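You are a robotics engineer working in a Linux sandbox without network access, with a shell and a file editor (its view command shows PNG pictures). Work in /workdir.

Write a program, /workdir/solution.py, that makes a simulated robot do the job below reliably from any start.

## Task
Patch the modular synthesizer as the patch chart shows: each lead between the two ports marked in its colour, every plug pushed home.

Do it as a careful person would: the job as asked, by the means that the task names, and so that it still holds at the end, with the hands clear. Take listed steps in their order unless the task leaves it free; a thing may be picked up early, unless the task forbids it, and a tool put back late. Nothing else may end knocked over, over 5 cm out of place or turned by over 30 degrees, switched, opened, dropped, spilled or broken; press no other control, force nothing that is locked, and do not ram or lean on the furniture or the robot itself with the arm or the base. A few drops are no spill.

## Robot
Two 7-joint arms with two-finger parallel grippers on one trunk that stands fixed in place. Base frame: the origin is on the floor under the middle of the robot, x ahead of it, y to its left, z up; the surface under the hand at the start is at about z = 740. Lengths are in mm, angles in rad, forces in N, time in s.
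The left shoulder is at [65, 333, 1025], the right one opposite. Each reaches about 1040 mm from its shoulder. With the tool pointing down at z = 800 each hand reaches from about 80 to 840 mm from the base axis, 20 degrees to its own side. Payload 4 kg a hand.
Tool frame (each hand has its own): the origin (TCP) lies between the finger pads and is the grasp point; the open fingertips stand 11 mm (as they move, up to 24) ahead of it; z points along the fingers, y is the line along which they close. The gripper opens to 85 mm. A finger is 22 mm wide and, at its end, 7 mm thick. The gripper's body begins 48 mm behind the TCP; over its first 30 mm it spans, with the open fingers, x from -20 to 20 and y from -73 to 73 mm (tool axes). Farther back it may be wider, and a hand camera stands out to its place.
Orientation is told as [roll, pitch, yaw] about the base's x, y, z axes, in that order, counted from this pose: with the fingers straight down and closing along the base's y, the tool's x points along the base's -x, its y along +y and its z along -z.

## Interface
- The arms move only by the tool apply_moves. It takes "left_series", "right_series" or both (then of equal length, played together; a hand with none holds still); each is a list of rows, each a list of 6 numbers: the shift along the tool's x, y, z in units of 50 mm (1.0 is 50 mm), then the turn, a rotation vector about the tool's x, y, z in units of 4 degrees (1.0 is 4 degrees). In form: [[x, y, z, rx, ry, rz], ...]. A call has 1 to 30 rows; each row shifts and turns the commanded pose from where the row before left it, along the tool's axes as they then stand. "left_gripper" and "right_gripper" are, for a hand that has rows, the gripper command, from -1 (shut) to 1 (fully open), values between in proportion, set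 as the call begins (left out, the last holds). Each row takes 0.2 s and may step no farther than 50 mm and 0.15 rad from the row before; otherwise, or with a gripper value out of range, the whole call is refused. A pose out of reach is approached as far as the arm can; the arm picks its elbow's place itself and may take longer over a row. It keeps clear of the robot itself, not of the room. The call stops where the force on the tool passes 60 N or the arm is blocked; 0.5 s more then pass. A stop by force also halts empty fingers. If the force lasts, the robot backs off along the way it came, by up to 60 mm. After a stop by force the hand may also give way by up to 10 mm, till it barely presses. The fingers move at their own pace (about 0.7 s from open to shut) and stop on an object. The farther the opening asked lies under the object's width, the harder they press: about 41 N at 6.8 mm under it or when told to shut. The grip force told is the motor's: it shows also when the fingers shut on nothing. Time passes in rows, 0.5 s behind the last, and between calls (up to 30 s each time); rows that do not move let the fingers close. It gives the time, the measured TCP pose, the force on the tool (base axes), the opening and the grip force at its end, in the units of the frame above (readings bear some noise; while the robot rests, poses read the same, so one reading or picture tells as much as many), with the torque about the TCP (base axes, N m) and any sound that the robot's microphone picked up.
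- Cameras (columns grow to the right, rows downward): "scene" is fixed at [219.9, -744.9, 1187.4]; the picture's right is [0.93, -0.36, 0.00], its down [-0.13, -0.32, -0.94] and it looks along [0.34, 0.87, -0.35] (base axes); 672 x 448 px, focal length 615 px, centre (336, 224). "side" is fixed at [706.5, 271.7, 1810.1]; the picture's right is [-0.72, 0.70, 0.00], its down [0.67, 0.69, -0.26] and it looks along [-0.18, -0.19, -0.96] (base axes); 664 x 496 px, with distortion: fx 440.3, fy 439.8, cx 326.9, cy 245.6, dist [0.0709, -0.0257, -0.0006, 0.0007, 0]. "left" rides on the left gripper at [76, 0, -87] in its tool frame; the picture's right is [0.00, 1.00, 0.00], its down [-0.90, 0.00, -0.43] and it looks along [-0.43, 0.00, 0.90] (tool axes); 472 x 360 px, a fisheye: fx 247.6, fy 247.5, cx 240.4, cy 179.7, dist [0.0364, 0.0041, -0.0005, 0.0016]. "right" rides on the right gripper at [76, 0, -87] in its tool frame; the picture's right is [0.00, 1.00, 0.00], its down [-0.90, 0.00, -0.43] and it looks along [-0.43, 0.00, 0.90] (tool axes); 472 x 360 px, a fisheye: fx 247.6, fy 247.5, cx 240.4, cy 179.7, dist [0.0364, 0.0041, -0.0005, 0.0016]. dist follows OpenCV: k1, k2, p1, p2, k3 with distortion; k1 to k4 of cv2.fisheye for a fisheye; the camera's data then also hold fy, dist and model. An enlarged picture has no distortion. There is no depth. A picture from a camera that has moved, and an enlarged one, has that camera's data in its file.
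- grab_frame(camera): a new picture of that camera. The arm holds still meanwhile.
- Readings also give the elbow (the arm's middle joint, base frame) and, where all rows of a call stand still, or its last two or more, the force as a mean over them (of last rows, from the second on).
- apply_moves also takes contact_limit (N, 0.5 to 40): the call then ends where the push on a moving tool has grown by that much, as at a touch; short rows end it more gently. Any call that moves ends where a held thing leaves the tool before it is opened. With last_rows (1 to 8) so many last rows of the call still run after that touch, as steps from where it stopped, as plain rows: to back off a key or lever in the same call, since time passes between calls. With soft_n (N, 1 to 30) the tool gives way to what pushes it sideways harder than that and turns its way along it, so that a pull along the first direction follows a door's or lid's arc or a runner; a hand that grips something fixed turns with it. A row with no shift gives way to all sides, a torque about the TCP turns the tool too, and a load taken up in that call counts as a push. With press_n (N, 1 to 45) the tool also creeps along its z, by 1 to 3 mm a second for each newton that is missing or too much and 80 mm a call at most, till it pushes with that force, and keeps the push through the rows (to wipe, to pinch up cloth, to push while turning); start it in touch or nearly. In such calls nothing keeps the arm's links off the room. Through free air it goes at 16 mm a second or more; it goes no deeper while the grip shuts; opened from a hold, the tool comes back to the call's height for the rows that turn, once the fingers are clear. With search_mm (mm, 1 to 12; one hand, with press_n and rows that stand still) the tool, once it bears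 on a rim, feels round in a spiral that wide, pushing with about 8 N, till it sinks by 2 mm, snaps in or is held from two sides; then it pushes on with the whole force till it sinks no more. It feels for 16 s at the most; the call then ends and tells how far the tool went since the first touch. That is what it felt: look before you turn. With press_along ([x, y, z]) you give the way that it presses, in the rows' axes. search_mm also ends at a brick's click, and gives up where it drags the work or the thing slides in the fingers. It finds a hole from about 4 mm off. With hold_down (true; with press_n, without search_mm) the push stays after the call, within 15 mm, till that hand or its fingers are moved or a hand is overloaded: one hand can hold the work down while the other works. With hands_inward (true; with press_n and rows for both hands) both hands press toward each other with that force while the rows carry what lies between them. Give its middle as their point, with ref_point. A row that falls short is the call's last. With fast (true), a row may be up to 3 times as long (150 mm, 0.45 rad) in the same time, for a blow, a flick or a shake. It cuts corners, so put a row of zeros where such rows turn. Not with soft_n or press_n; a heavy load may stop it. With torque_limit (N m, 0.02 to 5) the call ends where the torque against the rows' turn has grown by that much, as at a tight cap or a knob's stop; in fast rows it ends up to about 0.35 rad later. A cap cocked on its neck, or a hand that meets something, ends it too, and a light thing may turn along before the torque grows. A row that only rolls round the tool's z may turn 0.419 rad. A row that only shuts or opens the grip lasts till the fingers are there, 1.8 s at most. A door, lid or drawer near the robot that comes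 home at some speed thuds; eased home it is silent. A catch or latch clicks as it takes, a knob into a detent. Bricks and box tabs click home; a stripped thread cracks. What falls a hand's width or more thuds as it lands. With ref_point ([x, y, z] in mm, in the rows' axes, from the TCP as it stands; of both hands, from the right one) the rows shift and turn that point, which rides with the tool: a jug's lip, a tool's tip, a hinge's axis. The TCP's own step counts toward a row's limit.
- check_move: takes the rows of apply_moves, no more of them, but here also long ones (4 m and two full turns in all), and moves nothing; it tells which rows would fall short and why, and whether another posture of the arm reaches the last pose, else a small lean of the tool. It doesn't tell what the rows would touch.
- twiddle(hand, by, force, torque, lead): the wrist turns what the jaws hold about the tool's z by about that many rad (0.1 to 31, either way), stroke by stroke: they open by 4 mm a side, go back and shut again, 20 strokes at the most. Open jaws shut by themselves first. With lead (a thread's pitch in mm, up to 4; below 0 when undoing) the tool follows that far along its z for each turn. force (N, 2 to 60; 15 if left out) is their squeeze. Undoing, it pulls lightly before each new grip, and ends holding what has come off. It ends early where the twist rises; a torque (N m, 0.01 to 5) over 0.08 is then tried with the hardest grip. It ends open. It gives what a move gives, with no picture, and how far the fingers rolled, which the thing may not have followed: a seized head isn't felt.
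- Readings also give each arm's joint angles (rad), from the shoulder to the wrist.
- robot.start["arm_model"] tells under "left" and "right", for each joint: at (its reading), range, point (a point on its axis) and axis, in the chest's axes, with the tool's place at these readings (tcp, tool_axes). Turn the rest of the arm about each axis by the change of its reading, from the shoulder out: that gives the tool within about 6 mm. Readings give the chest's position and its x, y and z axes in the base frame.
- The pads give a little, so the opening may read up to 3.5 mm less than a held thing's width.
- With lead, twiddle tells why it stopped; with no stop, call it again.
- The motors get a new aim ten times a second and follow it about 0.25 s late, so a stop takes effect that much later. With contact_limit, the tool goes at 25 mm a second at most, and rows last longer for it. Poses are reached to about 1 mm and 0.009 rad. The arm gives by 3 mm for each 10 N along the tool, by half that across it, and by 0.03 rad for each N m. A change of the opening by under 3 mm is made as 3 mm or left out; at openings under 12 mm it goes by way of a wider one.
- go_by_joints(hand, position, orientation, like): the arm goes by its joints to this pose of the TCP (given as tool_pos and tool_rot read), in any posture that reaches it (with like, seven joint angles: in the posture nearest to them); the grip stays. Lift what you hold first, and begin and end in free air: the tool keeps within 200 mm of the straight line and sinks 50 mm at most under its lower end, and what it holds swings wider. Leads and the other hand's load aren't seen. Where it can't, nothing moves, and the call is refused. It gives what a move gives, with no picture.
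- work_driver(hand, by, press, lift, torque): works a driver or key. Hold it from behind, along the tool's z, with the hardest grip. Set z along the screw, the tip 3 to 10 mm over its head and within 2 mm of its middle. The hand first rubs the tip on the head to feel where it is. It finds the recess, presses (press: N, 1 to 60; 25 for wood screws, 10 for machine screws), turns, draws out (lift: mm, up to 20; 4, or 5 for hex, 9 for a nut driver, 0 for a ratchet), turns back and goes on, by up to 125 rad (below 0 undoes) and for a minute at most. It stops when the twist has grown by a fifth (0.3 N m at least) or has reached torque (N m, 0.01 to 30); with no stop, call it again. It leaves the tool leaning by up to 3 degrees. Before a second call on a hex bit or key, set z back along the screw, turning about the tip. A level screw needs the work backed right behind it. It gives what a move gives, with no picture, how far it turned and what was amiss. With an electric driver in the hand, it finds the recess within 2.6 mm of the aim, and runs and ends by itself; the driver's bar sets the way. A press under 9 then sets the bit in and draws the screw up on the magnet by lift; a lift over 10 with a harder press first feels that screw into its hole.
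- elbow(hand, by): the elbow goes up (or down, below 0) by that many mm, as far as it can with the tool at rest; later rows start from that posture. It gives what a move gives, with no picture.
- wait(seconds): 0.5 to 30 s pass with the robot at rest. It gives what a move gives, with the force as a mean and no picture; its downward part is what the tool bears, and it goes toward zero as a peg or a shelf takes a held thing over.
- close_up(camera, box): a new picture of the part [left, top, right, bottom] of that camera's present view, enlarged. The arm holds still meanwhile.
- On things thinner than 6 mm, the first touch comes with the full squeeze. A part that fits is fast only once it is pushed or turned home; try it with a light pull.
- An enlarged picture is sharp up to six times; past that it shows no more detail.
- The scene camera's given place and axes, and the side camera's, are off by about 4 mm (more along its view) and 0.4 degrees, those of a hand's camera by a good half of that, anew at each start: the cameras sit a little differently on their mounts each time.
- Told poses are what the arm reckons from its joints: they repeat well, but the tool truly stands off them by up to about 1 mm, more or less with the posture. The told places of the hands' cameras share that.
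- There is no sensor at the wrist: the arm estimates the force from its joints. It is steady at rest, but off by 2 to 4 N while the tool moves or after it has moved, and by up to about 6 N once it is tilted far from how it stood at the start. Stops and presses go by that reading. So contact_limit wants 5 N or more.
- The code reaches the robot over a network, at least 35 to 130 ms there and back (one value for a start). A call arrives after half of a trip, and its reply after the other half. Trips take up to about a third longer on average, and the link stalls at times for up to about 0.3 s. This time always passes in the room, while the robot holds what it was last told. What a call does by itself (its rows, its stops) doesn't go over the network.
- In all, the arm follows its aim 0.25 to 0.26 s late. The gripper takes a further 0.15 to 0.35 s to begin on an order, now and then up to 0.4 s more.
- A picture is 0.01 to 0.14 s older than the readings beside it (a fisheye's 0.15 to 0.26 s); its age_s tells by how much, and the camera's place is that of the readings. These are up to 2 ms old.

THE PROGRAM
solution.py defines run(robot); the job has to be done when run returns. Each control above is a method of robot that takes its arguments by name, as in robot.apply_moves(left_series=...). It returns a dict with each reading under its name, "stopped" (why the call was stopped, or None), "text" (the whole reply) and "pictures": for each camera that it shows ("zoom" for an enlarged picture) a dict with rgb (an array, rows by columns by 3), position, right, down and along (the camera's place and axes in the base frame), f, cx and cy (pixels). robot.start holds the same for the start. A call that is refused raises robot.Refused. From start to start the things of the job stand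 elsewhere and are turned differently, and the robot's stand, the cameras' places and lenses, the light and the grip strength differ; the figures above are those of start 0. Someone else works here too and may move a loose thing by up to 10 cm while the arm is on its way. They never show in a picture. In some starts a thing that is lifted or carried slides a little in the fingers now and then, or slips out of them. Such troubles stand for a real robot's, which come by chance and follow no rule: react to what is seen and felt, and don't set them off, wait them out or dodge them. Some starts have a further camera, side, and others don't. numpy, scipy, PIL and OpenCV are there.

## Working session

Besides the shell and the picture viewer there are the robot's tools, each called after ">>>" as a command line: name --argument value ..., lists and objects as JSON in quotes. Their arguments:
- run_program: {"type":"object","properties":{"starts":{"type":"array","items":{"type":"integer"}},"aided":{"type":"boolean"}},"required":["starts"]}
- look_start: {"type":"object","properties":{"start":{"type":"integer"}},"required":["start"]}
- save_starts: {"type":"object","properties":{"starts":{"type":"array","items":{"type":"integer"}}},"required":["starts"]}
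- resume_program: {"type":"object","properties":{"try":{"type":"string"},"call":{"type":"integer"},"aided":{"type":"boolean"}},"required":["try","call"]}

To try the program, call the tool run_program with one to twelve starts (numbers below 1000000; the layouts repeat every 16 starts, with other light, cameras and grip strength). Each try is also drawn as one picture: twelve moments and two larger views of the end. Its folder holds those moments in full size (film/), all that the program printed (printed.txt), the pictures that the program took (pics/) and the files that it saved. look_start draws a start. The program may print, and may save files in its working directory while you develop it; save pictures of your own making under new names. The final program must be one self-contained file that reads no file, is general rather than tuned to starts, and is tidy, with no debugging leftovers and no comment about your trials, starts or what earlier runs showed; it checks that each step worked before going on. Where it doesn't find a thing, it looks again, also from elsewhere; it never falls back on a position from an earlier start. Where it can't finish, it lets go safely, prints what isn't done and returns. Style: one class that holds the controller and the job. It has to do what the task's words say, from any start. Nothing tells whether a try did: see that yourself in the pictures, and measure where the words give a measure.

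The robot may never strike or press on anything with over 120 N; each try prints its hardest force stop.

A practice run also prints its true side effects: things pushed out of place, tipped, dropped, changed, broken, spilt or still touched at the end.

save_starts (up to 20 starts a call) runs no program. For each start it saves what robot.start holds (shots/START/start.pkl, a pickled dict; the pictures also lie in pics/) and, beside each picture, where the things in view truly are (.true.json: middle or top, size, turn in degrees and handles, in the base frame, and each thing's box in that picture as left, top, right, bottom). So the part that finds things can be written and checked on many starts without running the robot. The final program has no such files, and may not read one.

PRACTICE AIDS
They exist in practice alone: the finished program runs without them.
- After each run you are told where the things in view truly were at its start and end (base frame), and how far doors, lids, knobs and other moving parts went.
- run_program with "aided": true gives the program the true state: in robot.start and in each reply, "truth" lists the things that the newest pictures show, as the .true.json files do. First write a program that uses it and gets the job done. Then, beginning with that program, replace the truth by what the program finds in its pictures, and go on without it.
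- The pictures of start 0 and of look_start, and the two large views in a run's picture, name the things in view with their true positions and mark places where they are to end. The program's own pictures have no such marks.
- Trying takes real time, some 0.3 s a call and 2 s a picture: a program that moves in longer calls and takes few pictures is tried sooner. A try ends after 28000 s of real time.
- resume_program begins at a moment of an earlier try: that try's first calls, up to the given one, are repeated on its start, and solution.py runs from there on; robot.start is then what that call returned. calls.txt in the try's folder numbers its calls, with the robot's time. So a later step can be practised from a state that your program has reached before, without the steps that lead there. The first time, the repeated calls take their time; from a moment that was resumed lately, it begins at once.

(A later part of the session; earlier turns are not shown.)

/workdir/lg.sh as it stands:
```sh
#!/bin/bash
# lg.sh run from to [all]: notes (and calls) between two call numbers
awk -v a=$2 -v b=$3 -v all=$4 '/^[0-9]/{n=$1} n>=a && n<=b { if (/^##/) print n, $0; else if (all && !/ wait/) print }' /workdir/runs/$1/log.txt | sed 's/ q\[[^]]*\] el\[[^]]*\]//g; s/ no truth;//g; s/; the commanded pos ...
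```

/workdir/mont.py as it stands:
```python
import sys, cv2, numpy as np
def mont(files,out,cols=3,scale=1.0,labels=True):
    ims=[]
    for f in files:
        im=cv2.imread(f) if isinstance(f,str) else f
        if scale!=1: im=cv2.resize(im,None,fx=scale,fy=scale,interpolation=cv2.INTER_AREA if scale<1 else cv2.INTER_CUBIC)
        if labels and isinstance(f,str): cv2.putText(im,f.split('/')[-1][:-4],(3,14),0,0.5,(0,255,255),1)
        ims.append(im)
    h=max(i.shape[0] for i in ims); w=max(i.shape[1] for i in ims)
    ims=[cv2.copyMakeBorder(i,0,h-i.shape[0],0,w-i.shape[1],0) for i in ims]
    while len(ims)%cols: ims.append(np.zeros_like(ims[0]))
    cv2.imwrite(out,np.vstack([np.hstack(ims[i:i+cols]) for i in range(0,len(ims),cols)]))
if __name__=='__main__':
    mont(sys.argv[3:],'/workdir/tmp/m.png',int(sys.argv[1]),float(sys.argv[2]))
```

>>> run_program --starts '[6000,6005,6007,6008,6009,6010,6012,6014,6004,6006,6013,6022]'

```text
start 6000: the program ran to its end; ended at 1259 s after 672 calls; force stops 0; side effects: none; picture: runs/039_start6000/film.png
truly, at the start (base frame, mm): red lead middle [454.0, 420.0, 742.0]; red plug middle [481.0, 329.0, 744.0], turned 65.0 degrees; red plug middle [516.0, 348.0, 744.0], turned 172.0 degrees; yellow lead middle [516.0, -204.0, 742.0]; yellow plug middle [447.0, -138.0, 744.0], turned -171.0 degrees; yellow plug middle [480.0, -116.0, 744.0], turned 61.0 degrees; blue lead middle [588.0, 416.0, 742.0]; blue plug middle [570.0, 322.0, 744.0], turned 38.0 degrees; blue plug middle [610.0, 323.0, 744.0], turned 145.0 degrees; green lead middle [624.0, -213.0, 742.0]; green plug middle [604.0, -120.0, 744.0], turned 155.0 degrees; green plug middle [644.0, -120.0, 744.0], turned 27.0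 degrees; orange lead middle [664.0, 402.0, 742.0]; orange plug middle [644.0, 309.0, 744.0], turned 43.0 degrees; orange plug middle [684.0, 309.0, 744.0], turned 136.0 degrees; purple lead middle [750.0, -247.0, 742.0]
truly, at the end (base frame, mm): red lead middle [658.0, 184.0, 874.0]; red plug middle [627.0, 212.0, 801.0], turned -162.0 degrees; red plug middle [619.0, 165.0, 801.0], turned 161.0 degrees; yellow lead middle [637.0, 168.0, 874.0]; yellow plug middle [612.0, 117.0, 801.0], turned -35.0 degrees; yellow plug middle [594.0, 217.0, 801.0], turned 1.0 degrees; blue lead middle [630.0, 121.0, 874.0]; blue plug middle [587.0, 169.0, 801.0], turned -149.0 degrees; blue plug middle [605.0, 70.0, 800.0], turned 160.0 degrees; green lead middle [606.0, 71.0, 875.0]; green plug middle [566.0, 27.0, 800.0], turned -36.0 degrees; green plug middle [580.0, 122.0, 801.0], turned 2.0 degrees; orange lead middle [604.0, 67.0, 868.0]; orange plug middle [540.0, 79.0, 801.0], turned -159.0 degrees; orange plug middle [598.0, 22.0, 801.0], turned -174.0 degrees; purple lead middle [607.0, 29.0, 833.0]
All leads are patched.
seated 14 sim 1258.8 real 1421

start 6005: the program ran to its end; ended at 1172 s after 613 calls; force stops 0; side effects: none; picture: runs/039_start6005/film.png
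truly, at the start (base frame, mm): red lead middle [503.0, 412.0, 742.0]; red plug middle [487.0, 318.0, 744.0], turned 39.0 degrees; red plug middle [527.0, 320.0, 744.0], turned 147.0 degrees; yellow lead middle [419.0, -101.0, 742.0]; yellow plug middle [423.0, -5.0, 744.0], turned 141.0 degrees; yellow plug middle [461.0, -15.0, 744.0], turned 12.0 degrees; blue lead middle [443.0, 294.0, 742.0]; blue plug middle [457.0, 200.0, 744.0], turned 57.0 degrees; blue plug middle [494.0, 214.0, 744.0], turned 164.0 degrees; green lead middle [598.0, -231.0, 742.0]; green plug middle [605.0, -135.0, 744.0], turned 139.0 degrees; green plug middle [644.0, -146.0, 744.0], turned 10.0 degrees; orange lead middle [660.0, 406.0, 742.0]; orange plug middle [639.0, 312.0, 744.0], turned 36.0 degrees; orange plug middle [679.0, 312.0, 744.0], turned 143.0 degrees; purple lead middle [696.0, -265.0, 742.0]
truly, at the end (base frame, mm): red lead middle [670.0, 198.0, 880.0]; red plug middle [643.0, 165.0, 801.0], turned -143.0 degrees; red plug middle [639.0, 213.0, 801.0], turned 134.0 degrees; yellow lead middle [658.0, 173.0, 875.0]; yellow plug middle [646.0, 118.0, 801.0], turned -27.0 degrees; yellow plug middle [606.0, 211.0, 801.0], turned 21.0 degrees; blue lead middle [661.0, 129.0, 875.0]; blue plug middle [610.0, 163.0, 801.0], turned -139.0 degrees; blue plug middle [649.0, 70.0, 801.0], turned 174.0 degrees; green lead middle [647.0, 71.0, 878.0]; green plug middle [620.0, 19.0, 801.0], turned -21.0 degrees; green plug middle [613.0, 115.0, 801.0], turned 15.0 degrees; orange lead middle [647.0, 69.0, 868.0]; orange plug middle [584.0, 65.0, 800.0], turned -147.0 degrees; orange plug middle [653.0, 22.0, 801.0], turned -165.0 degrees; purple lead middle [659.0,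 32.0, 836.0]
All leads are patched.
seated 14 sim 1171.5 real 1269

start 6007: the program ran to its end; ended at 1240 s after 645 calls; force stops 0; side effects: none; picture: runs/039_start6007/film.png
truly, at the start (base frame, mm): red lead middle [398.0, 342.0, 742.0]; red plug middle [403.0, 247.0, 744.0], turned 51.0 degrees; red plug middle [441.0, 257.0, 744.0], turned 158.0 degrees; yellow lead middle [551.0, -253.0, 742.0]; yellow plug middle [516.0, -163.0, 744.0], turned 164.0 degrees; yellow plug middle [556.0, -157.0, 744.0], turned 35.0 degrees; blue lead middle [543.0, 416.0, 742.0]; blue plug middle [552.0, 321.0, 744.0], turned 54.0 degrees; blue plug middle [591.0, 333.0, 744.0], turned 162.0 degrees; green lead middle [613.0, -218.0, 742.0]; green plug middle [604.0, -122.0, 744.0], turned 148.0 degrees; green plug middle [644.0, -127.0, 744.0], turned 20.0 degrees; orange lead middle [661.0, 412.0, 742.0]; orange plug middle [651.0, 317.0, 744.0], turned 42.0 degrees; orange plug middle [691.0, 322.0, 744.0], turned 150.0 degrees; purple lead middle [693.0, -224.0, 742.0]
truly, at the end (base frame, mm): red lead middle [649.0, 193.0, 882.0]; red plug middle [618.0, 167.0, 801.0], turned -155.0 degrees; red plug middle [624.0, 215.0, 801.0], turned 121.0 degrees; yellow lead middle [627.0, 169.0, 882.0]; yellow plug middle [591.0, 219.0, 801.0], turned -35.0 degrees; yellow plug middle [612.0, 119.0, 801.0], turned 38.0 degrees; blue lead middle [623.0, 123.0, 881.0]; blue plug middle [585.0, 171.0, 801.0], turned -155.0 degrees; blue plug middle [606.0, 72.0, 801.0], turned 164.0 degrees; green lead middle [605.0, 76.0, 879.0]; green plug middle [568.0, 28.0, 801.0], turned -30.0 degrees; green plug middle [579.0, 123.0, 801.0],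 turned 4.0 degrees; orange lead middle [602.0, 68.0, 872.0]; orange plug middle [541.0, 80.0, 801.0], turned -164.0 degrees; orange plug middle [600.0, 24.0, 801.0], turned -173.0 degrees; purple lead middle [607.0, 29.0, 832.0]
All leads are patched.
seated 14 sim 1240.4 real 1371

start 6008: the program ran to its end; ended at 1152 s after 615 calls; force stops 0; side effects: none; picture: runs/039_start6008/film.png
truly, at the start (base frame, mm): red lead middle [475.0, 307.0, 742.0]; red plug middle [418.0, 230.0, 744.0], turned 12.0 degrees; red plug middle [454.0, 213.0, 744.0], turned 119.0 degrees; yellow lead middle [385.0, -105.0, 742.0]; yellow plug middle [412.0, -13.0, 744.0], turned 126.0 degrees; yellow plug middle [447.0, -32.0, 744.0], turned -2.0 degrees; blue lead middle [602.0, 395.0, 742.0]; blue plug middle [567.0, 307.0, 744.0], turned 26.0 degrees; blue plug middle [606.0, 300.0, 744.0], turned 134.0 degrees; green lead middle [629.0, -241.0, 742.0]; green plug middle [613.0, -147.0, 744.0], turned 153.0 degrees; green plug middle [653.0, -148.0, 744.0], turned 24.0 degrees; orange lead middle [684.0, 386.0, 742.0]; orange plug middle [642.0, 300.0, 744.0], turned 23.0 degrees; orange plug middle [681.0, 291.0, 744.0], turned 130.0 degrees; purple lead middle [699.0, -216.0, 742.0]
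truly, at the end (base frame, mm): red lead middle [646.0, 181.0, 872.0]; red plug middle [608.0, 204.0, 801.0], turned -149.0 degrees; red plug middle [610.0, 156.0, 801.0], turned 168.0 degrees; yellow lead middle [627.0, 163.0, 874.0]; yellow plug middle [612.0, 108.0, 800.0], turned -24.0 degrees; yellow plug middle [575.0, 203.0, 800.0], turned 17.0 degrees; blue lead middle [629.0, 116.0, 874.0]; blue plug middle [577.0, 155.0, 801.0], turned -144.0 degrees; blue plug middle [614.0, 60.0, 801.0], turned 174.0 degrees; green lead middle [612.0, 61.0, 878.0]; green plug middle [584.0, 11.0, 800.0], turned -26.0 degrees; green plug middle [579.0, 107.0, 800.0], turned 13.0 degrees; orange lead middle [612.0, 60.0, 868.0]; orange plug middle [549.0, 57.0, 800.0], turned -149.0 degrees; orange plug middle [617.0, 12.0, 800.0], turned -163.0 degrees; purple lead middle [623.0, 19.0, 832.0]
All leads are patched.
seated 14 sim 1151.8 real 1312

start 6009: the program ran to its end; ended at 1222 s after 653 calls; force stops 0; side effects: none; picture: runs/039_start6009/film.png
truly, at the start (base frame, mm): red lead middle [543.0, 526.0, 742.0]; red plug middle [540.0, 430.0, 744.0], turned 46.0 degrees; red plug middle [579.0, 437.0, 744.0], turned 154.0 degrees; yellow lead middle [605.0, -54.0, 745.0]; yellow plug middle [543.0, 18.0, 744.0], turned 34.0 degrees; yellow plug middle [578.0, 37.0, 744.0], turned 32.0 degrees; blue lead middle [491.0, 377.0, 742.0]; blue plug middle [515.0, 284.0, 744.0], turned 62.0 degrees; blue plug middle [550.0, 301.0, 744.0], turned 170.0 degrees; green lead middle [635.0, -158.0, 742.0]; green plug middle [654.0, -64.0, 744.0], turned 121.0 degrees; green plug middle [691.0, -80.0, 744.0], turned -2.0 degrees; orange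 lead middle [698.0, 501.0, 742.0]; orange plug middle [688.0, 406.0, 744.0], turned 27.0 degrees; orange plug middle [728.0, 410.0, 744.0], turned 162.0 degrees; purple lead middle [797.0, -117.0, 742.0]
truly, at the end (base frame, mm): red lead middle [752.0, 283.0, 875.0]; red plug middle [717.0, 305.0, 801.0], turned -156.0 degrees; red plug middle [718.0, 257.0, 801.0], turned 170.0 degrees; yellow lead middle [713.0, 255.0, 889.0]; yellow plug middle [684.0, 304.0, 801.0], turned -34.0 degrees; yellow plug middle [719.0, 209.0, 801.0], turned 42.0 degrees; blue lead middle [719.0, 211.0, 886.0]; blue plug middle [720.0, 161.0, 801.0], turned -146.0 degrees; blue plug middle [685.0, 256.0, 801.0], turned 141.0 degrees; green lead middle [700.0, 162.0, 889.0]; green plug middle [686.0, 208.0, 800.0], turned -24.0 degrees; green plug middle [688.0, 112.0, 801.0], turned 47.0 degrees; orange lead middle [714.0, 156.0, 877.0]; orange plug middle [654.0, 159.0, 801.0], turned -152.0 degrees; orange plug middle [721.0, 113.0, 801.0], turned -166.0 degrees; purple lead middle [727.0, 118.0, 832.0]
All leads are patched.
seated 14 sim 1222.0 real 1350

start 6010: the program ran to its end; ended at 1157 s after 626 calls; force stops 0; side effects: none; picture: runs/039_start6010/film.png
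truly, at the start (base frame, mm): red lead middle [577.0, 380.0, 742.0]; red plug middle [505.0, 318.0, 744.0], turned -2.0 degrees; red plug middle [537.0, 294.0, 744.0], turned 114.0 degrees; yellow lead middle [553.0, -147.0, 742.0]; yellow plug middle [529.0, -55.0, 744.0], turned 157.0 degrees; yellow plug middle [569.0, -53.0, 744.0], turned 29.0 degrees; blue lead middle [626.0, 406.0, 744.0]; blue plug middle [606.0, 312.0, 745.0], turned -18.0 degrees; blue plug middle [645.0, 313.0, 744.0], turned 1.0 degrees; green lead middle [681.0, -231.0, 742.0]; green plug middle [654.0, -139.0, 744.0], turned 134.0 degrees; green plug middle [694.0, -136.0, 744.0], turned 60.0 degrees; orange lead middle [740.0, 404.0, 742.0]; orange plug middle [700.0, 318.0, 744.0], turned 5.0 degrees; orange plug middle [739.0, 309.0, 744.0], turned 134.0 degrees; purple lead middle [716.0, -256.0, 744.0]
truly, at the end (base frame, mm): red lead middle [742.0, 203.0, 881.0]; red plug middle [720.0, 166.0, 801.0], turned -134.0 degrees; red plug middle [712.0, 214.0, 801.0], turned 136.0 degrees; yellow lead middle [729.0, 173.0, 882.0]; yellow plug middle [679.0, 208.0, 801.0], turned -23.0 degrees; yellow plug middle [729.0, 119.0, 801.0], turned 64.0 degrees; blue lead middle [738.0, 127.0, 881.0]; blue plug middle [688.0, 161.0, 801.0], turned -142.0 degrees; blue plug middle [737.0, 72.0, 801.0], turned 178.0 degrees; green lead middle [727.0, 67.0, 884.0]; green plug middle [713.0, 19.0, 801.0], turned -81.0 degrees; green plug middle [696.0, 114.0, 801.0], turned 20.0 degrees; orange lead middle [735.0, 69.0, 871.0]; orange plug middle [672.0, 61.0, 801.0], turned -149.0 degrees; orange plug middle [745.0, 25.0, 801.0], turned -156.0 degrees; purple lead middle [754.0, 33.0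, 844.0]
Trouble: the lead slipped out of the right hand.
All leads are patched.
seated 14 sim 1157.4 real 1205

start 6012: the program ran to its end; ended at 1407 s after 746 calls; force stops 0; side effects: none; picture: runs/039_start6012/film.png
truly, at the start (base frame, mm): red lead middle [467.0, 415.0, 742.0]; red plug middle [452.0, 321.0, 744.0], turned 39.0 degrees; red plug middle [492.0, 323.0, 744.0], turned 147.0 degrees; yellow lead middle [527.0, -167.0, 742.0]; yellow plug middle [542.0, -73.0, 744.0], turned 134.0 degrees; yellow plug middle [579.0, -87.0, 744.0], turned 6.0 degrees; blue lead middle [611.0, 434.0, 742.0]; blue plug middle [572.0, 347.0, 744.0], turned 24.0 degrees; blue plug middle [611.0, 339.0, 744.0], turned 132.0 degrees; green lead middle [700.0, -183.0, 742.0]; green plug middle [655.0, -98.0, 744.0], turned 171.0 degrees; green plug middle [693.0, -87.0, 744.0], turned 43.0 degrees; orange lead middle [710.0, 466.0, 743.0]; orange plug middle [681.0, 373.0, 744.0], turned 174.0 degrees; orange plug middle [721.0, 372.0, 744.0], turned 173.0 degrees; purple lead middle [780.0, -168.0, 742.0]
truly, at the end (base frame, mm): red lead middle [694.0, 228.0, 875.0]; red plug middle [659.0, 251.0, 801.0], turned -153.0 degrees; red plug middle [658.0, 203.0, 801.0], turned 162.0 degrees; yellow lead middle [674.0, 209.0, 875.0]; yellow plug middle [657.0, 155.0, 801.0], turned -27.0 degrees; yellow plug middle [626.0, 252.0, 800.0], turned 9.0 degrees; blue lead middle [667.0, 160.0, 881.0]; blue plug middle [656.0, 107.0, 801.0], turned -151.0 degrees; blue plug middle [625.0, 204.0, 801.0], turned 140.0 degrees; green lead middle [654.0, 110.0, 879.0]; green plug middle [622.0, 60.0, 800.0], turned -29.0 degrees;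 green plug middle [624.0, 156.0, 801.0], turned 16.0 degrees; orange lead middle [654.0, 105.0, 870.0]; orange plug middle [590.0, 109.0, 801.0], turned -163.0 degrees; orange plug middle [655.0, 59.0, 801.0], turned -156.0 degrees; purple lead middle [661.0, 65.0, 833.0]
Trouble: the black lead is no longer where it was.
Trouble: the black lead lay out of the fingers' reach.
Trouble: the black lead lay out of the fingers' reach.
Trouble: the black lead is no longer where it was.
Trouble: the black lead is no longer where it was.
Trouble: the black lead lay out of the fingers' reach.
All leads are patched.
seated 14 sim 1406.7 real 1493

start 6014: the program ran to its end; ended at 1197 s after 648 calls; force stops 0; side effects: none; picture: runs/039_start6014/film.png
truly, at the start (base frame, mm): red lead middle [495.0, 397.0, 742.0]; red plug middle [491.0, 301.0, 744.0], turned 45.0 degrees; red plug middle [530.0, 308.0, 744.0], turned 153.0 degrees; yellow lead middle [458.0, -169.0, 742.0]; yellow plug middle [446.0, -74.0, 744.0], turned 150.0 degrees; yellow plug middle [486.0, -78.0, 744.0], turned 21.0 degrees; blue lead middle [450.0, 327.0, 742.0]; blue plug middle [433.0, 233.0, 744.0], turned 38.0 degrees; blue plug middle [473.0, 234.0, 744.0], turned 146.0 degrees; green lead middle [624.0, -216.0, 742.0]; green plug middle [596.0, -124.0, 744.0], turned 132.0 degrees; green plug middle [636.0, -121.0, 744.0], turned 25.0 degrees; orange lead middle [657.0, 408.0, 743.0]; orange plug middle [621.0, 319.0, 744.0], turned 166.0 degrees; orange plug middle [660.0, 314.0, 745.0], turned -173.0 degrees; purple lead middle [675.0, -231.0, 744.0]
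truly, at the end (base frame, mm): red lead middle [684.0, 197.0, 880.0]; red plug middle [657.0, 164.0, 801.0], turned -141.0 degrees; red plug middle [654.0, 212.0, 801.0], turned 133.0 degrees; yellow lead middle [663.0, 169.0, 884.0]; yellow plug middle [621.0, 210.0, 801.0], turned -29.0 degrees; yellow plug middle [660.0, 116.0, 801.0], turned 57.0 degrees; blue lead middle [668.0, 123.0, 882.0]; blue plug middle [624.0, 162.0, 801.0], turned -136.0 degrees; blue plug middle [663.0, 68.0, 801.0], turned 172.0 degrees; green lead middle [657.0, 71.0, 881.0]; green plug middle [633.0, 18.0, 801.0], turned -19.0 degrees; green plug middle [627.0, 114.0, 801.0], turned 15.0 degrees; orange lead middle [659.0, 66.0, 872.0]; orange plug middle [597.0, 64.0, 801.0], turned -150.0 degrees; orange plug middle [666.0, 20.0, 801.0], turned -152.0 degrees; purple lead middle [672.0, 26.0, 835.0]
All leads are patched.
seated 14 sim 1196.9 real 1420

start 6004: the program ran to its end; ended at 1451 s after 654 calls; force stops 0; side effects: none; picture: runs/039_start6004/film.png
truly, at the start (base frame, mm): red lead middle [403.0, 320.0, 742.0]; red plug middle [429.0, 228.0, 744.0], turned 64.0 degrees; red plug middle [464.0, 247.0, 744.0], turned 172.0 degrees; yellow lead middle [516.0, -164.0, 742.0]; yellow plug middle [442.0, -103.0, 744.0], turned -167.0 degrees; yellow plug middle [473.0, -78.0, 744.0], turned 74.0 degrees; blue lead middle [583.0, 441.0, 742.0]; blue plug middle [557.0, 350.0, 744.0], turned 26.0 degrees; blue plug middle [597.0, 350.0, 744.0], turned 163.0 degrees; green lead middle [560.0, -77.0, 745.0]; green plug middle [495.0, -10.0, 744.0], turned -151.0 degrees; green plug middle [528.0, 13.0, 744.0], turned -146.0 degrees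; orange lead middle [662.0, 439.0, 742.0]; orange plug middle [635.0, 349.0, 744.0], turned 15.0 degrees; orange plug middle [675.0, 346.0, 744.0], turned 156.0 degrees; purple lead middle [590.0, -212.0, 742.0]
truly, at the end (base frame, mm): red lead middle [722.0, 188.0, 875.0]; red plug middle [687.0, 210.0, 801.0], turned -152.0 degrees; red plug middle [686.0, 162.0, 801.0], turned 167.0 degrees; yellow lead middle [702.0, 169.0, 875.0]; yellow plug middle [686.0, 114.0, 801.0], turned -21.0 degrees; yellow plug middle [654.0, 211.0, 800.0], turned 10.0 degrees; blue lead middle [702.0, 114.0, 874.0]; blue plug middle [653.0, 163.0, 801.0], turned -177.0 degrees; blue plug middle [685.0, 66.0, 801.0], turned 168.0 degrees; green lead middle [774.0, -73.0, 743.0]; green plug middle [680.0, -84.0, 745.0], turned -80.0 degrees; green plug middle [822.0, -164.0, 745.0], turned -36.0 degrees; orange lead middle [682.0, 64.0, 870.0]; orange plug middle [619.0, 67.0, 800.0], turned -164.0 degrees; orange plug middle [684.0, 18.0, 800.0], turned -160.0 degrees; purple lead middle [694.0, 22.0, 839.0]
Trouble: the green lead is no longer where it was.
Trouble: the green lead lay out of the fingers' reach.
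Trouble: the green lead lay out of the fingers' reach.
Trouble: the green lead on the table was missed.
Trouble: the green lead lay out of the fingers' reach.
Trouble: the green lead lay out of the fingers' reach.
Trouble: the green lead lay out of the fingers' reach.
Trouble: the green lead lay out of the fingers' reach.
Trouble: the green lead lay out of the fingers' reach.
Trouble: the green lead lay out of the fingers' reach.
Trouble: the green lead lay out of the fingers' reach.
Traceback (most recent call last):
  File "solution.py", line 1490, in run
    try: P.work()
         ~~~~~~^^
  File "solution.py", line 1380, in work
    self.patch(colour, self.chart[colour])
    ~~~~~~~~~~^^^^^^^^^^^^^^^^^^^^^^^^^^^^
  File "solution.py", line 1360, in patch
    self.failures = 0 if self.attempt(self.next_step, colour, pair) else self.failures + 1
                         ~~~~~~~~~~~~^^^^^^^^^^^^^^^^^^^^^^^^^^^^^^
  File "solution.py", line 1486, in attempt
    if s.troubles > CAP: raise SystemError('too many troubles')
                         ^^^^^^^^^^^^^^^^^^^^^^^^^^^^^^^^^^^^^^
SystemError: too many troubles
seated 12 sim 1450.7 real 1448

start 6006: the program ran to its end; ended at 1367 s after 695 calls; force stops 0; side effects: none; picture: runs/039_start6006/film.png
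truly, at the start (base frame, mm): red lead middle [518.0, 298.0, 742.0]; red plug middle [501.0, 204.0, 744.0], turned 38.0 degrees; red plug middle [541.0, 205.0, 744.0], turned 146.0 degrees; yellow lead middle [555.0, -198.0, 742.0]; yellow plug middle [561.0, -102.0, 744.0], turned 142.0 degrees; yellow plug middle [600.0, -113.0, 744.0], turned 16.0 degrees; blue lead middle [646.0, 425.0, 742.0]; blue plug middle [614.0, 334.0, 744.0], turned 29.0 degrees; blue plug middle [654.0, 329.0, 744.0], turned 137.0 degrees; green lead middle [527.0, -108.0, 742.0]; green plug middle [520.0, -12.0, 744.0], turned 154.0 degrees; green plug middle [560.0, -17.0, 744.0], turned 27.0 degrees; orange lead middle [755.0, 304.0, 742.0]; orange plug middle [776.0, 226.0, 744.0], turned 25.0 degrees; orange plug middle [816.0, 229.0, 744.0], turned 159.0 degrees; purple lead middle [814.0, -223.0, 742.0]
truly, at the end (base frame, mm): red lead middle [716.0, 204.0, 875.0]; red plug middle [681.0, 224.0, 801.0], turned -149.0 degrees; red plug middle [682.0, 176.0, 801.0], turned 169.0 degrees; yellow lead middle [688.0, 180.0, 885.0]; yellow plug middle [648.0, 224.0, 801.0], turned -30.0 degrees; yellow plug middle [683.0, 128.0, 801.0], turned 52.0 degrees; blue lead middle [690.0, 135.0, 883.0]; blue plug middle [649.0, 176.0, 801.0], turned -141.0 degrees; blue plug middle [684.0, 80.0, 801.0], turned 171.0 degrees; green lead middle [683.0, 80.0, 877.0]; green plug middle [652.0, 32.0, 800.0], turned -28.0 degrees; green plug middle [650.0, 128.0, 801.0], turned 13.0 degrees; orange lead middle [656.0, 76.0, 869.0]; orange plug middle [685.0, 32.0, 801.0], turned -42.0 degrees; orange plug middle [618.0, 79.0, 801.0], turned 179.0 degrees; purple lead middle [693.0, 41.0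, 832.0]
Trouble: the orange plug hangs out of the fingers' reach.
Trouble: the orange plug hangs out of the fingers' reach.
Trouble: the orange plug hangs out of the fingers' reach.
Trouble: the orange plug hangs out of the fingers' reach.
Trouble: the orange lead is no longer where it was.
Trouble: the black lead is no longer where it was.
All leads are patched.
seated 14 sim 1366.7 real 1475

start 6013: the program ran to its end; ended at 1166 s after 618 calls; force stops 0; side effects: none; picture: runs/039_start6013/film.png
truly, at the start (base frame, mm): red lead middle [479.0, 356.0, 742.0]; red plug middle [476.0, 260.0, 744.0], turned 47.0 degrees; red plug middle [516.0, 267.0, 744.0], turned 154.0 degrees; yellow lead middle [551.0, -147.0, 742.0]; yellow plug middle [576.0, -55.0, 744.0], turned 128.0 degrees; yellow plug middle [612.0, -73.0, 744.0], turned -1.0 degrees; blue lead middle [653.0, 469.0, 742.0]; blue plug middle [618.0, 380.0, 744.0], turned 8.0 degrees; blue plug middle [657.0, 373.0, 744.0], turned 144.0 degrees; green lead middle [680.0, -196.0, 742.0]; green plug middle [661.0, -103.0, 744.0], turned 154.0 degrees; green plug middle [701.0, -103.0, 744.0], turned 26.0 degrees; orange lead middle [715.0, 495.0, 743.0]; orange plug middle [690.0, 408.0, 744.0], turned 14.0 degrees; orange plug middle [730.0, 404.0, 744.0], turned 147.0 degrees; purple lead middle [740.0, -177.0, 742.0]
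truly, at the end (base frame, mm): red lead middle [741.0, 248.0, 876.0]; red plug middle [705.0, 264.0, 801.0], turned -143.0 degrees; red plug middle [711.0, 217.0, 800.0], turned 178.0 degrees; yellow lead middle [727.0, 225.0, 874.0]; yellow plug middle [717.0, 169.0, 801.0], turned -21.0 degrees; yellow plug middle [672.0, 260.0, 801.0], turned 20.0 degrees; blue lead middle [731.0, 179.0, 876.0]; blue plug middle [678.0, 213.0, 801.0], turned -134.0 degrees; blue plug middle [723.0, 122.0, 800.0], turned 177.0 degrees; green lead middle [725.0, 121.0, 874.0]; green plug middle [696.0, 70.0, 800.0], turned -18.0 degrees; green plug middle [684.0, 165.0, 800.0], turned 19.0 degrees; orange lead middle [717.0, 120.0, 870.0]; orange plug middle [658.0, 113.0, 801.0], turned -156.0 degrees; orange plug middle [729.0, 74.0, 801.0], turned -144.0 degrees; purple lead middle [735.0, 81.0, 832.0]
All leads are patched.
seated 14 sim 1166.3 real 1321

start 6022: the program ran to its end; ended at 1477 s after 766 calls; force stops 0; side effects: none; picture: runs/039_start6022/film.png
truly, at the start (base frame, mm): red lead middle [518.0, 298.0, 742.0]; red plug middle [501.0, 204.0, 744.0], turned 38.0 degrees; red plug middle [541.0, 205.0, 744.0], turned 146.0 degrees; yellow lead middle [555.0, -198.0, 742.0]; yellow plug middle [561.0, -102.0, 744.0], turned 142.0 degrees; yellow plug middle [600.0, -113.0, 744.0], turned 16.0 degrees; blue lead middle [646.0, 425.0, 742.0]; blue plug middle [614.0, 334.0, 744.0], turned 29.0 degrees; blue plug middle [654.0, 329.0, 744.0], turned 137.0 degrees; green lead middle [527.0, -108.0, 742.0]; green plug middle [520.0, -12.0, 744.0], turned 154.0 degrees; green plug middle [560.0, -17.0, 744.0], turned 27.0 degrees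; orange lead middle [755.0, 304.0, 742.0]; orange plug middle [776.0, 226.0, 744.0], turned 25.0 degrees; orange plug middle [816.0, 229.0, 744.0], turned 159.0 degrees; purple lead middle [814.0, -223.0, 742.0]
truly, at the end (base frame, mm): red lead middle [716.0, 203.0, 876.0]; red plug middle [681.0, 224.0, 801.0], turned -154.0 degrees; red plug middle [682.0, 176.0, 801.0], turned 166.0 degrees; yellow lead middle [688.0, 181.0, 884.0]; yellow plug middle [648.0, 224.0, 801.0], turned -18.0 degrees; yellow plug middle [683.0, 128.0, 801.0], turned 42.0 degrees; blue lead middle [690.0, 135.0, 883.0]; blue plug middle [649.0, 176.0, 801.0], turned -141.0 degrees; blue plug middle [684.0, 80.0, 801.0], turned 170.0 degrees; green lead middle [684.0, 80.0, 876.0]; green plug middle [652.0, 32.0, 800.0], turned -21.0 degrees; green plug middle [650.0, 128.0, 801.0], turned 6.0 degrees; orange lead middle [633.0, 73.0, 848.0]; orange plug middle [685.0, 32.0, 801.0], turned -102.0 degrees; orange plug middle [618.0, 79.0, 801.0], turned -148.0 degrees; purple lead middle [692.0, 40.0, 832.0]
Trouble: the black lead is no longer where it was.
Trouble: the black lead lay out of the fingers' reach.
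Trouble: the black lead lay out of the fingers' reach.
Trouble: the black lead lay out of the fingers' reach.
Trouble: the black lead lay out of the fingers' reach.
All leads are patched.
seated 14 sim 1476.9 real 1607
```

```bash
cd /workdir; grep -n "green" runs/039_start6004/log.txt | head -70 | cut -c1-170 | sed 's/ no truth;//g'
```

```text
47:## lying green 290 0.76 [498.6 -10.1 745.2] 0.48 [541.   -0.8 745.2]
49:## lying green 60 0.97 [532.   12.5 745.2] 0.96 [499.3 -10.9 745.2]
53:## order ['red', 'yellow', 'blue', 'purple', 'orange', 'green', 'black'] {'red': [(0, 0), (1, 0)], 'yellow': [(0, 1), (2, 0)], 'blue': [(1, 1), (3, 0)], 'green': [(2, 
586:## STEP green {'left': None, 'right': None}
592:## TROUBLE the green lead is no longer where it was
593:## STEP green {'left': None, 'right': None}
601:## lying green 290 0.77 [683.2 -93.3 745.2]
603:## lying green 60 0.93 [683.1 -94.7 745.2]
606:## lying green 100 0.85 [683.4 -94.  745.2]
608:## TROUBLE the green lead lay out of the fingers' reach
609:## STEP green {'left': None, 'right': None}
617:## lying green 290 0.78 [682.9 -93.5 745.2]
619:## lying green 60 0.94 [683.  -94.6 745.2]
622:## lying green 100 0.85 [683.3 -93.9 745.2]
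624:## TROUBLE the green lead lay out of the fingers' reach
625:## STEP green {'left': None, 'right': None}
633:## lying green 290 0.75 [682.8 -94.  745.2]
635:## lying green 60 0.93 [683.  -95.  745.2]
638:## lying green 100 0.85 [683.5 -94.1 745.2]
643:## lying green 20 0.90 [681.7 -95.7 745.2]
653:## TROUBLE the green lead on the table was missed
654:## STEP green {'left': None, 'right': None}
664:## lying green 290 0.74 [685.2 -81.  745.2]
666:## lying green 60 0.93 [685.6 -82.5 745.2]
669:## lying green 100 0.85 [685.5 -81.3 745.2]
671:## TROUBLE the green lead lay out of the fingers' reach
672:## STEP green {'left': None, 'right': None}
680:## lying green 290 0.76 [685.5 -81.7 745.2]
682:## lying green 60 0.92 [685.3 -82.9 745.2]
685:## lying green 100 0.85 [685.6 -81.6 745.2]
687:## TROUBLE the green lead lay out of the fingers' reach
853:## STEP green {'left': None, 'right': None}
863:## lying green 290 0.73 [685.5 -81.1 745.2]
865:## lying green 60 0.93 [685.3 -82.7 745.2]
868:## lying green 100 0.85 [685.8 -81.6 745.2]
870:## TROUBLE the green lead lay out of the fingers' reach
871:## STEP green {'left': None, 'right': None}
879:## lying green 290 0.76 [684.8 -81.7 745.2]
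881:## lying green 60 0.93 [685.2 -82.6 745.2]
884:## lying green 100 0.84 [685.1 -80.3 745.2]
886:## TROUBLE the green lead lay out of the fingers' reach
887:## STEP green {'left': None, 'right': None}
895:## lying green 290 0.75 [685.5 -81.5 745.2]
897:## lying green 60 0.92 [685.5 -82.9 745.2]
900:## lying green 100 0.86 [685.7 -81.7 745.2]
902:## TROUBLE the green lead lay out of the fingers' reach
903:## STEP green {'left': None, 'right': None}
911:## lying green 290 0.76 [685.8 -80.9 745.2]
913:## lying green 60 0.93 [685.3 -82.5 745.2]
916:## lying green 100 0.85 [685.8 -81.5 745.2]
918:## TROUBLE the green lead lay out of the fingers' reach
919:## STEP green {'left': None, 'right': None}
927:## lying green 290 0.76 [685.3 -81.2 745.2]
929:## lying green 60 0.93 [685.2 -82.7 745.2]
932:## lying green 100 0.85 [685.8 -81.6 745.2]
934:## TROUBLE the green lead lay out of the fingers' reach
```

View /workdir/runs/039_start6004/film.png

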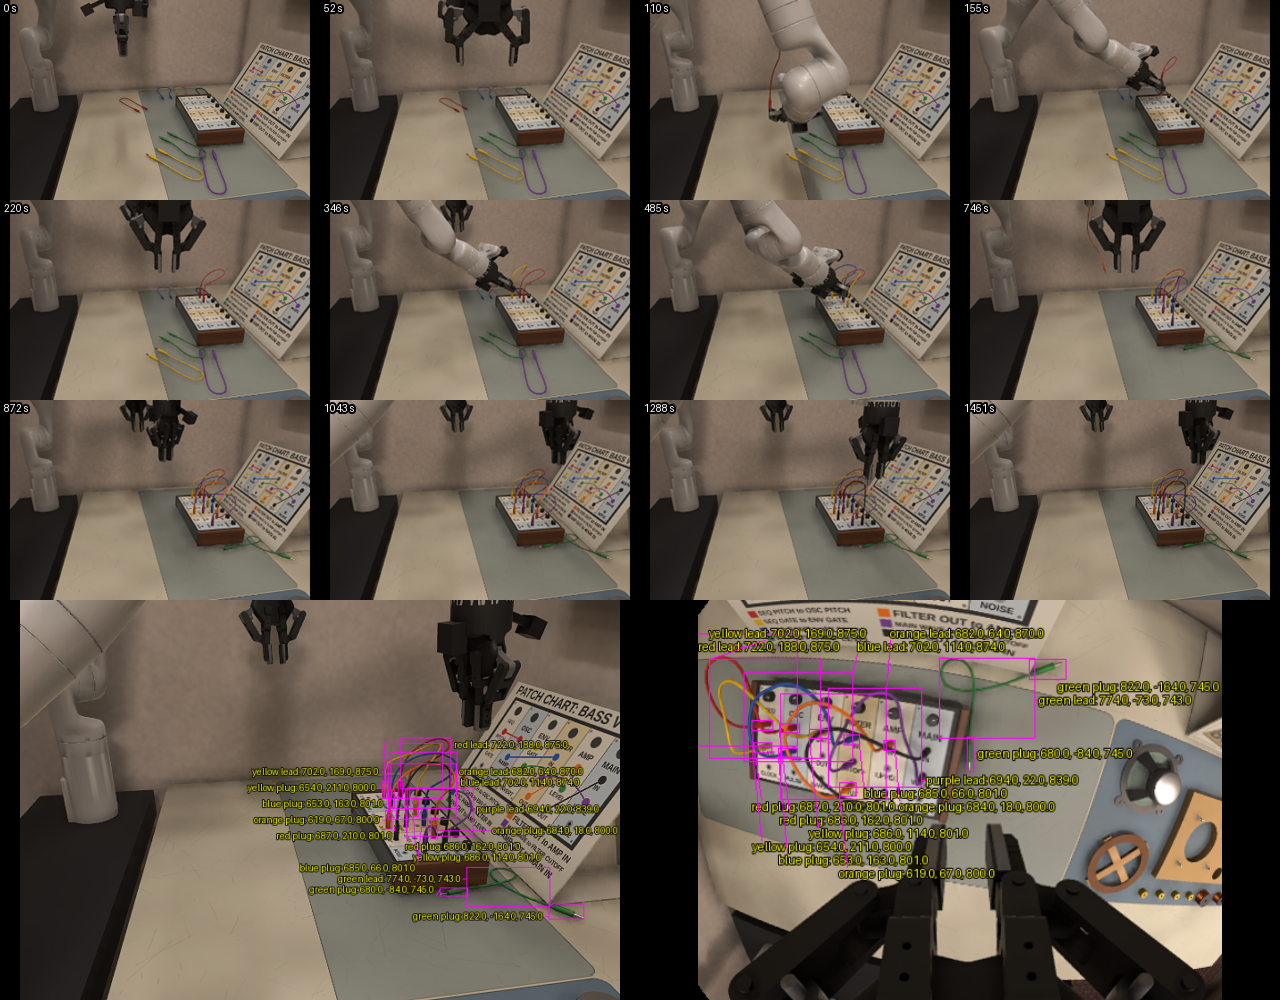

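```bash
cd /workdir && ./lg.sh 039_start6004 575 680 all | cut -c1-160; cat view.py; ls runs/039_start6004/*.pkl | tail -150 | head -60 | xargs -n1 basename | tr '\n' ' '
```

```text
575 t1214 go_by |l n0 [492.9 168.3 982.5] w20.0 F[-0. -1.  0.] 
576 t1218 go_by |l n0 [ 450.4  317.  1070.2] w20.0 F[ 0. -1.  1.] 
577 t1221 go_by |r n0 [ 629.8 -124.4  893.6] w8.8 F[ 1. -2. -2.] 
578 t1224 go_by |r n0 [ 675.4 -112.9  895.3] w8.8 F[ 0. -1. -0.] 
579 close_up 'right'
579 register right (5, 0) 1.7 [685.1 -29.6 788.3] [-0.2 -0.2]
580 t1225 go_by |r n0 [680.8 -72.5 857.7] w8.8 F[ 0. -2. -1.] 
580 azimuth 85
581 t1226 apply |r n4 [683.3 -41.9 858.2] w8.8 F[ 0. -1. -2.] 
582 close_up 'right'
582 ahead black 0.25
583 t1228 apply |r n3 [683.9 -42.  840.2] w8.8 F[ 1. -1. -0.] 
584 t1232 apply |r n5 [683.4 -42.1 816.2] w8.8 F[0. 0. 0.] the right tool went since the first touch: [-0.5, -0.2, -14.1] / heard: snap / stopped in r
585 press 30 search True off [-0.4  0.4 -1.8]
586 t1235 apply |r n5 [683.3 -42.6 816. ] w8.8 F[-5.  0. 17.] 
587 t1237 apply |r n5 [683.4 -42.5 816. ] w8.8 F[-4.  0. 12.] 
588 t1238 apply |r n1 [683.4 -42.5 815.8] w19.6 F[ 0.  0. -1.] 
589 t1240 apply |r n4 [681.1 -75.6 849.2] w19.6 F[ 1. -1. -2.] 
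590 t1241 go_by |r n0 [ 676.6 -111.9  893.8] w19.6 F[ 0. -2. -1.] 
591 close_up 'right'
591 standing (5, 0) black 0.74 -1.5 1.0
592 t1244 go_by |r n0 [ 563.3 -188.3  982. ] w19.6 F[ 2. -2. -2.] 
593 t1247 go_by |r n0 [ 450.  -265.5 1070.6] w19.6 F[-1. -1. -2.] 
594 t1250 go_by |r n0 [ 481.8 -147.1 1014.9] w19.6 F[ 1. -1. -0.] 
595 t1252 go_by |r n0 [504.8 -65.  975.5] w19.6 F[ 0. -3. -1.] 
596 t1254 go_by |r n0 [514.1 -29.2 958.5] w19.6 F[ 1. -2. -1.] 
597 close_up 'right'
597 standing (0, 0) red 0.54 5.5 0.94
597 standing (1, 0) red 0.69 0.5 1.0
597 standing (0, 1) yellow 0.73 0.0 1.0
597 standing (2, 0) yellow 0.7 0.0 1.0
597 standing (1, 1) blue 0.75 -0.5 1.0
597 standing (3, 0) blue 0.28 0.0 0.97
597 standing (3, 1) purple 0.47 1.0 1.0
597 standing (5, 1) purple 0.65 1.0 1.0
597 standing (3, 2) orange 0.79 0.0 1.0
597 standing (4, 0) orange 0.75 0.5 1.0
597 standing (4, 2) black 0.67 0.0 1.0
597 standing (5, 0) black 0.58 2.5 0.94
598 t1256 go_by |r n0 [562.7 -71.1 959.7] w19.6 F[-0. -1. -1.] 
599 t1258 go_by |r n0 [583.8 -88.5 960.7] w19.6 F[-0. -2. -0.] 
600 close_up 'right'
600 standing (0, 0) red 0.62 0.0 1.0
600 standing (1, 0) red 0.49 0.0 0.63
600 standing (0, 1) yellow 0.74 0.0 1.0
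600 standing (2, 0) yellow 0.3 11.5 0.5
600 standing (1, 1) blue 0.76 -0.5 1.0
600 standing (3, 0) blue 0.6 0.5 1.0
600 standing (3, 1) purple 0.57 1.0 1.0
600 standing (5, 1) purple 0.67 1.0 1.0
600 standing (3, 2) orange 0.78 0.0 1.0
600 standing (4, 0) orange 0.74 0.5 1.0
600 standing (4, 2) black 0.75 2.0 1.0
600 standing (5, 0) black 0.68 -1.5 1.0
601 t1260 go_by |r n0 [ 516.5 -177.1 1015.5] w19.6 F[ 1. -2. -1.] 
602 t1264 go_by |r n0 [ 449.9 -265.2 1069.5] w19.6 F[-0. -2. -0.] 
603 t1266 go_by |l n0 [ 487.5  259.  1015. ] w20.0 F[-0.  1.  1.] 
604 t1268 go_by |l n0 [524.2 201.6 959.4] w20.0 F[-1. -0.  1.] 
605 close_up 'left'
605 standing (0, 0) red 0.3 0.5 0.05
605 standing (1, 0) red 0.58 0.5 1.0
605 standing (0, 1) yellow 0.62 0.5 1.0
605 standing (2, 0) yellow 0.63 0.5 1.0
605 standing (1, 1) blue 0.65 0.5 1.0
605 standing (3, 0) blue 0.36 -3.0 1.0
605 standing (3, 1) purple 0.23 0.0 1.0
605 standing (5, 1) purple 0.45 1.0 0.78
605 standing (3, 2) orange 0.72 0.0 1.0
605 standing (4, 0) orange 0.56 0.0 1.0
605 standing (4, 2) black 0.79 -1.5 1.0
605 standing (5, 0) black 0.48 12.0 0.68
606 t1271 go_by |l n0 [583.1 220.1 959.9] w20.0 F[-1. -1.  0.] 
607 close_up 'left'
607 standing (0, 0) red 0.28 1.0 0.12
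607 standing (1, 0) red 0.55 1.5 0.98
607 standing (0, 1) yellow 0.62 2.5 1.0
607 standing (2, 0) yellow 0.59 1.0 1.0
607 standing (1, 1) blue 0.61 1.5 1.0
607 standing (3, 0) blue 0.32 -1.5 1.0
607 standing (3, 1) purple 0.25 -1.0 1.0
607 standing (5, 1) purple 0.48 0.5 0.69
607 standing (3, 2) orange 0.73 0.0 1.0
607 standing (4, 0) orange 0.54 4.5 0.92
607 standing (4, 2) black 0.79 -1.5 1.0
607 standing (5, 0) black 0.6 7.5 0.88
607 STEP green {-, -}
608 t1273 go_by |l n0 [549.6 244.3 987.4] w20.0 F[ 0. -1.  0.] 
609 t1276 go_by |l n0 [ 516.7  268.1 1015.2] w20.0 F[-0.  0.  0.] 
610 t1280 go_by |l n0 [ 450.1  316.4 1070.3] w20.0 F[-0.  1. -2.] 
611 t1282 go_by |l n0 [ 631.9  366.5 1019.9] w20.0 F[-1.  2.  1.] 
612 grab_frame 'left'}
612 wall 497.9099379641601 408.0 card [870.8  34.5 883.1]
613 t1285 go_by |l n0 [ 449.6  317.9 1069.7] w20.0 F[-0.  0.  0.] 
614 t1288 go_by |r n0 [ 632.2 -175.4 1019.2] w19.6 F[ 0. -0. -2.] 
615 grab_frame 'right'}
615 lying green 290 0.73 [685.5 -81.1 745.2]
616 close_up 'right'
616 lying green 60 0.93 [685.3 -82.7 745.2]
617 t1302 go_by |r n0 [ 685.1  -82.6 1029.9] w19.6 F[-0. -1. -0.] 
618 close_up 'right'
618 lying green 100 0.85 [685.8 -81.6 745.2]
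618 grasp c80.9 NO behind 100.0 [784.3 -67.3] lean[16.  0.]
618 TROUBLE the green lead lay out of the fingers' reach
618 STEP green {-, -}
619 t1317 go_by |r n0 [ 450.  -265.1 1070.1] w19.6 F[-1. -1. -2.] 
620 t1319 go_by |l n0 [ 631.7  368.3 1019.7] w20.0 F[ 0. -0.  0.] 
621 grab_frame 'left'}
621 wall 497.9099379641601 408.0 card [870.8  34.5 883.1]
622 t1322 go_by |l n0 [ 450.2  318.1 1070.5] w20.0 F[ 0.  0. -0.] 
623 t1325 go_by |r n0 [ 632.  -174.4 1020.7] w19.6 F[-0. -1.  1.] 
624 grab_frame 'right'}
624 lying green 290 0.76 [684.8 -81.7 745.2]
625 close_up 'right'
625 lying green 60 0.93 [685.2 -82.6 745.2]
626 t1340 go_by |r n0 [ 685.1  -82.7 1029.3] w19.6 F[-1. -2. -1.] 
627 close_up 'right'
627 lying green 100 0.84 [685.1 -80.3 745.2]
627 grasp c87.7 NO behind 100.0 [783.5 -66.5] lean[16.  0.]
627 TROUBLE the green lead lay out of the fingers' reach
627 STEP green {-, -}
628 t1354 go_by |r n0 [ 449.5 -265.  1070.3] w19.6 F[ 0. -1.  0.] 
629 t1356 go_by |l n0 [ 632.4  368.  1020.1] w20.0 F[-2.  1.  2.] 
630 grab_frame 'left'}
630 wall 495.9099379641601 406.0 card [870.8  34.5 883.1]
631 t1359 go_by |l n0 [ 449.7  315.9 1069.8] w20.0 F[2. 1. 1.] 
632 t1362 go_by |r n0 [ 631.8 -174.9 1018.9] w19.6 F[ 0. -0. -2.] 
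633 grab_frame 'right'}
633 lying green 290 0.75 [685.5 -81.5 745.2]
634 close_up 'right'
634 lying green 60 0.92 [685.5 -82.9 745.2]
635 t1376 go_by |r n0 [ 685.6  -83.  1030. ] w19.6 F[-1. -1. -2.] 
636 close_up 'right'
636 lying green 100 0.86 [685.7 -81.7 745.2]
636 grasp c87.2 NO behind 0.0 [685.7 -81.7] lean[  0. -16.]
636 TROUBLE the green lead lay out of the fingers' reach
636 STEP green {-, -}
637 t1391 go_by |r n0 [ 449.9 -264.8 1069.6] w19.6 F[-1. -0. -0.] 
638 t1393 go_by |l n0 [ 631.6  365.4 1020. ] w20.0 F[-1. -0.  0.] 
639 grab_frame 'left'}
639 wall 497.9099379641601 408.0 card [870.8  34.5 883.1]
640 t1396 go_by |l n0 [ 449.8  317.8 1070.1] w20.0 F[1. 1. 0.] 
641 t1399 go_by |r n0 [ 631.9 -174.9 1019.8] w19.6 F[ 0. -1. -2.] 
642 grab_frame 'right'}
642 lying green 290 0.76 [685.8 -80.9 745.2]
643 close_up 'right'
643 lying green 60 0.93 [685.3 -82.5 745.2]
644 t1414 go_by |r n0 [ 685.1  -82.2 1029.6] w19.6 F[ 0. -1. -1.] 
645 close_up 'right'
645 lying green 100 0.85 [685.8 -81.5 745.2]
645 grasp c92.9 NO behind 100.0 [784.2 -67.3] lean[16. -0.]
645 TROUBLE the green lead lay out of the fingers' reach
645 STEP green {-, -}
646 t1428 go_by |r n0 [ 450.1 -265.5 1070.5] w19.6 F[ 0. -1. -2.] 
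647 t1430 go_by |l n0 [ 631.5  367.9 1019.7] w20.0 F[-0.  1.  1.] 
648 grab_frame 'left'}
648 wall 497.9099379641601 408.0 card [870.8  34.5 883.1]
649 t1433 go_by |l n0 [ 449.6  318.  1070.5] w20.0 F[-0.  0.  1.] 
650 t1436 go_by |r n0 [ 632.2 -175.  1018.9] w19.6 F[-0. -1. -1.] 
651 grab_frame 'right'}
651 lying green 290 0.76 [685.3 -81.2 745.2]
652 close_up 'right'
652 lying green 60 0.93 [685.2 -82.7 745.2]
653 t1451 go_by |r n0 [ 684.7  -82.7 1029.9] w19.6 F[ 1. -1. -0.] 
654 close_up 'right'
654 lying green 100 0.85 [685.8 -81.6 745.2]
654 grasp c93.3 NO behind 0.0 [685.8 -81.6] lean[  0. -16.]
654 TROUBLE the green lead lay out of the fingers' reach
Traceback (most recent call last):
  File "solution.py", line 1490, in run
    try: P.work()
         ~~~~~~^^
  File "solution.py", line 1380, in work
    self.patch(colour, self.chart[colour])
    ~~~~~~~~~~^^^^^^^^^^^^^^^^^^^^^^^^^^^^
  File "solution.py", line 1360, in patch
    self.failures = 0 if self.attempt(self.next_step, colour, pair) else self.failures + 1
                         ~~~~~~~~~~~~^^^^^^^^^^^^^^^^^^^^^^^^^^^^^^
  File "solution.py", line 1486, in attempt
    if s.troubles > CAP: raise SystemError('too many troubles')
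                         ^^^^^^^^^^^^^^^^^^^^^^^^^^^^^^^^^^^^^^
SystemError: too many troubles
import sys,pickle,cv2,numpy as np,glob
from mont import mont
def load(run,n):
    o=pickle.load(open(f'/workdir/runs/{run}/p{int(n):04d}.pkl','rb')); o['pic']['rgb']=cv2.imdecode(o['pic']['rgb'],1); return o
if __name__=='__main__':
    ims=[]
    for a in sys.argv[3:]:
        run,ns=a.split(':')
        for n in ns.split(','):
            im=load(run,n)['pic']['rgb'][:,:,::-1].copy(); cv2.putText(im,f'{run[-7:]} {n}',(3,14),0,0.5,(0,255,255),1); ims.append(im)
    mont(ims,'/workdir/tmp/m.png',int(sys.argv[1]),float(sys.argv[2]))
p0003.pkl p0005.pkl p0009.pkl p0011.pkl p0012.pkl p0015.pkl p0016.pkl p0018.pkl p0019.pkl p0024.pkl p0025.pkl p0026.pkl p0027.pkl p0028.pkl p0031.pkl p0032.pkl p0033.pkl p0034.pkl p0037.pkl p0039.pkl p0052.pkl p0054.pkl p0056.pkl p0066.pkl p0068.pkl p0070.pkl p0083.pkl p0086.pkl p0095.pkl p0101.pkl p0104.pkl p0113.pkl p0120.pkl p0122.pkl p0135.pkl p0137.pkl p0139.pkl p0149.pkl p0151.pkl p0153.pkl p0164.pkl p0167.pkl p0182.pkl p0188.pkl p0191.pkl p0206.pkl p0212.pkl p0214.pkl p0227.pkl p0229.pkl p0231.pkl p0241.pkl p0243.pkl p0245.pkl p0256.pkl p0259.pkl p0268.pkl p0274.pkl p0277.pkl p0286.pkl 
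```

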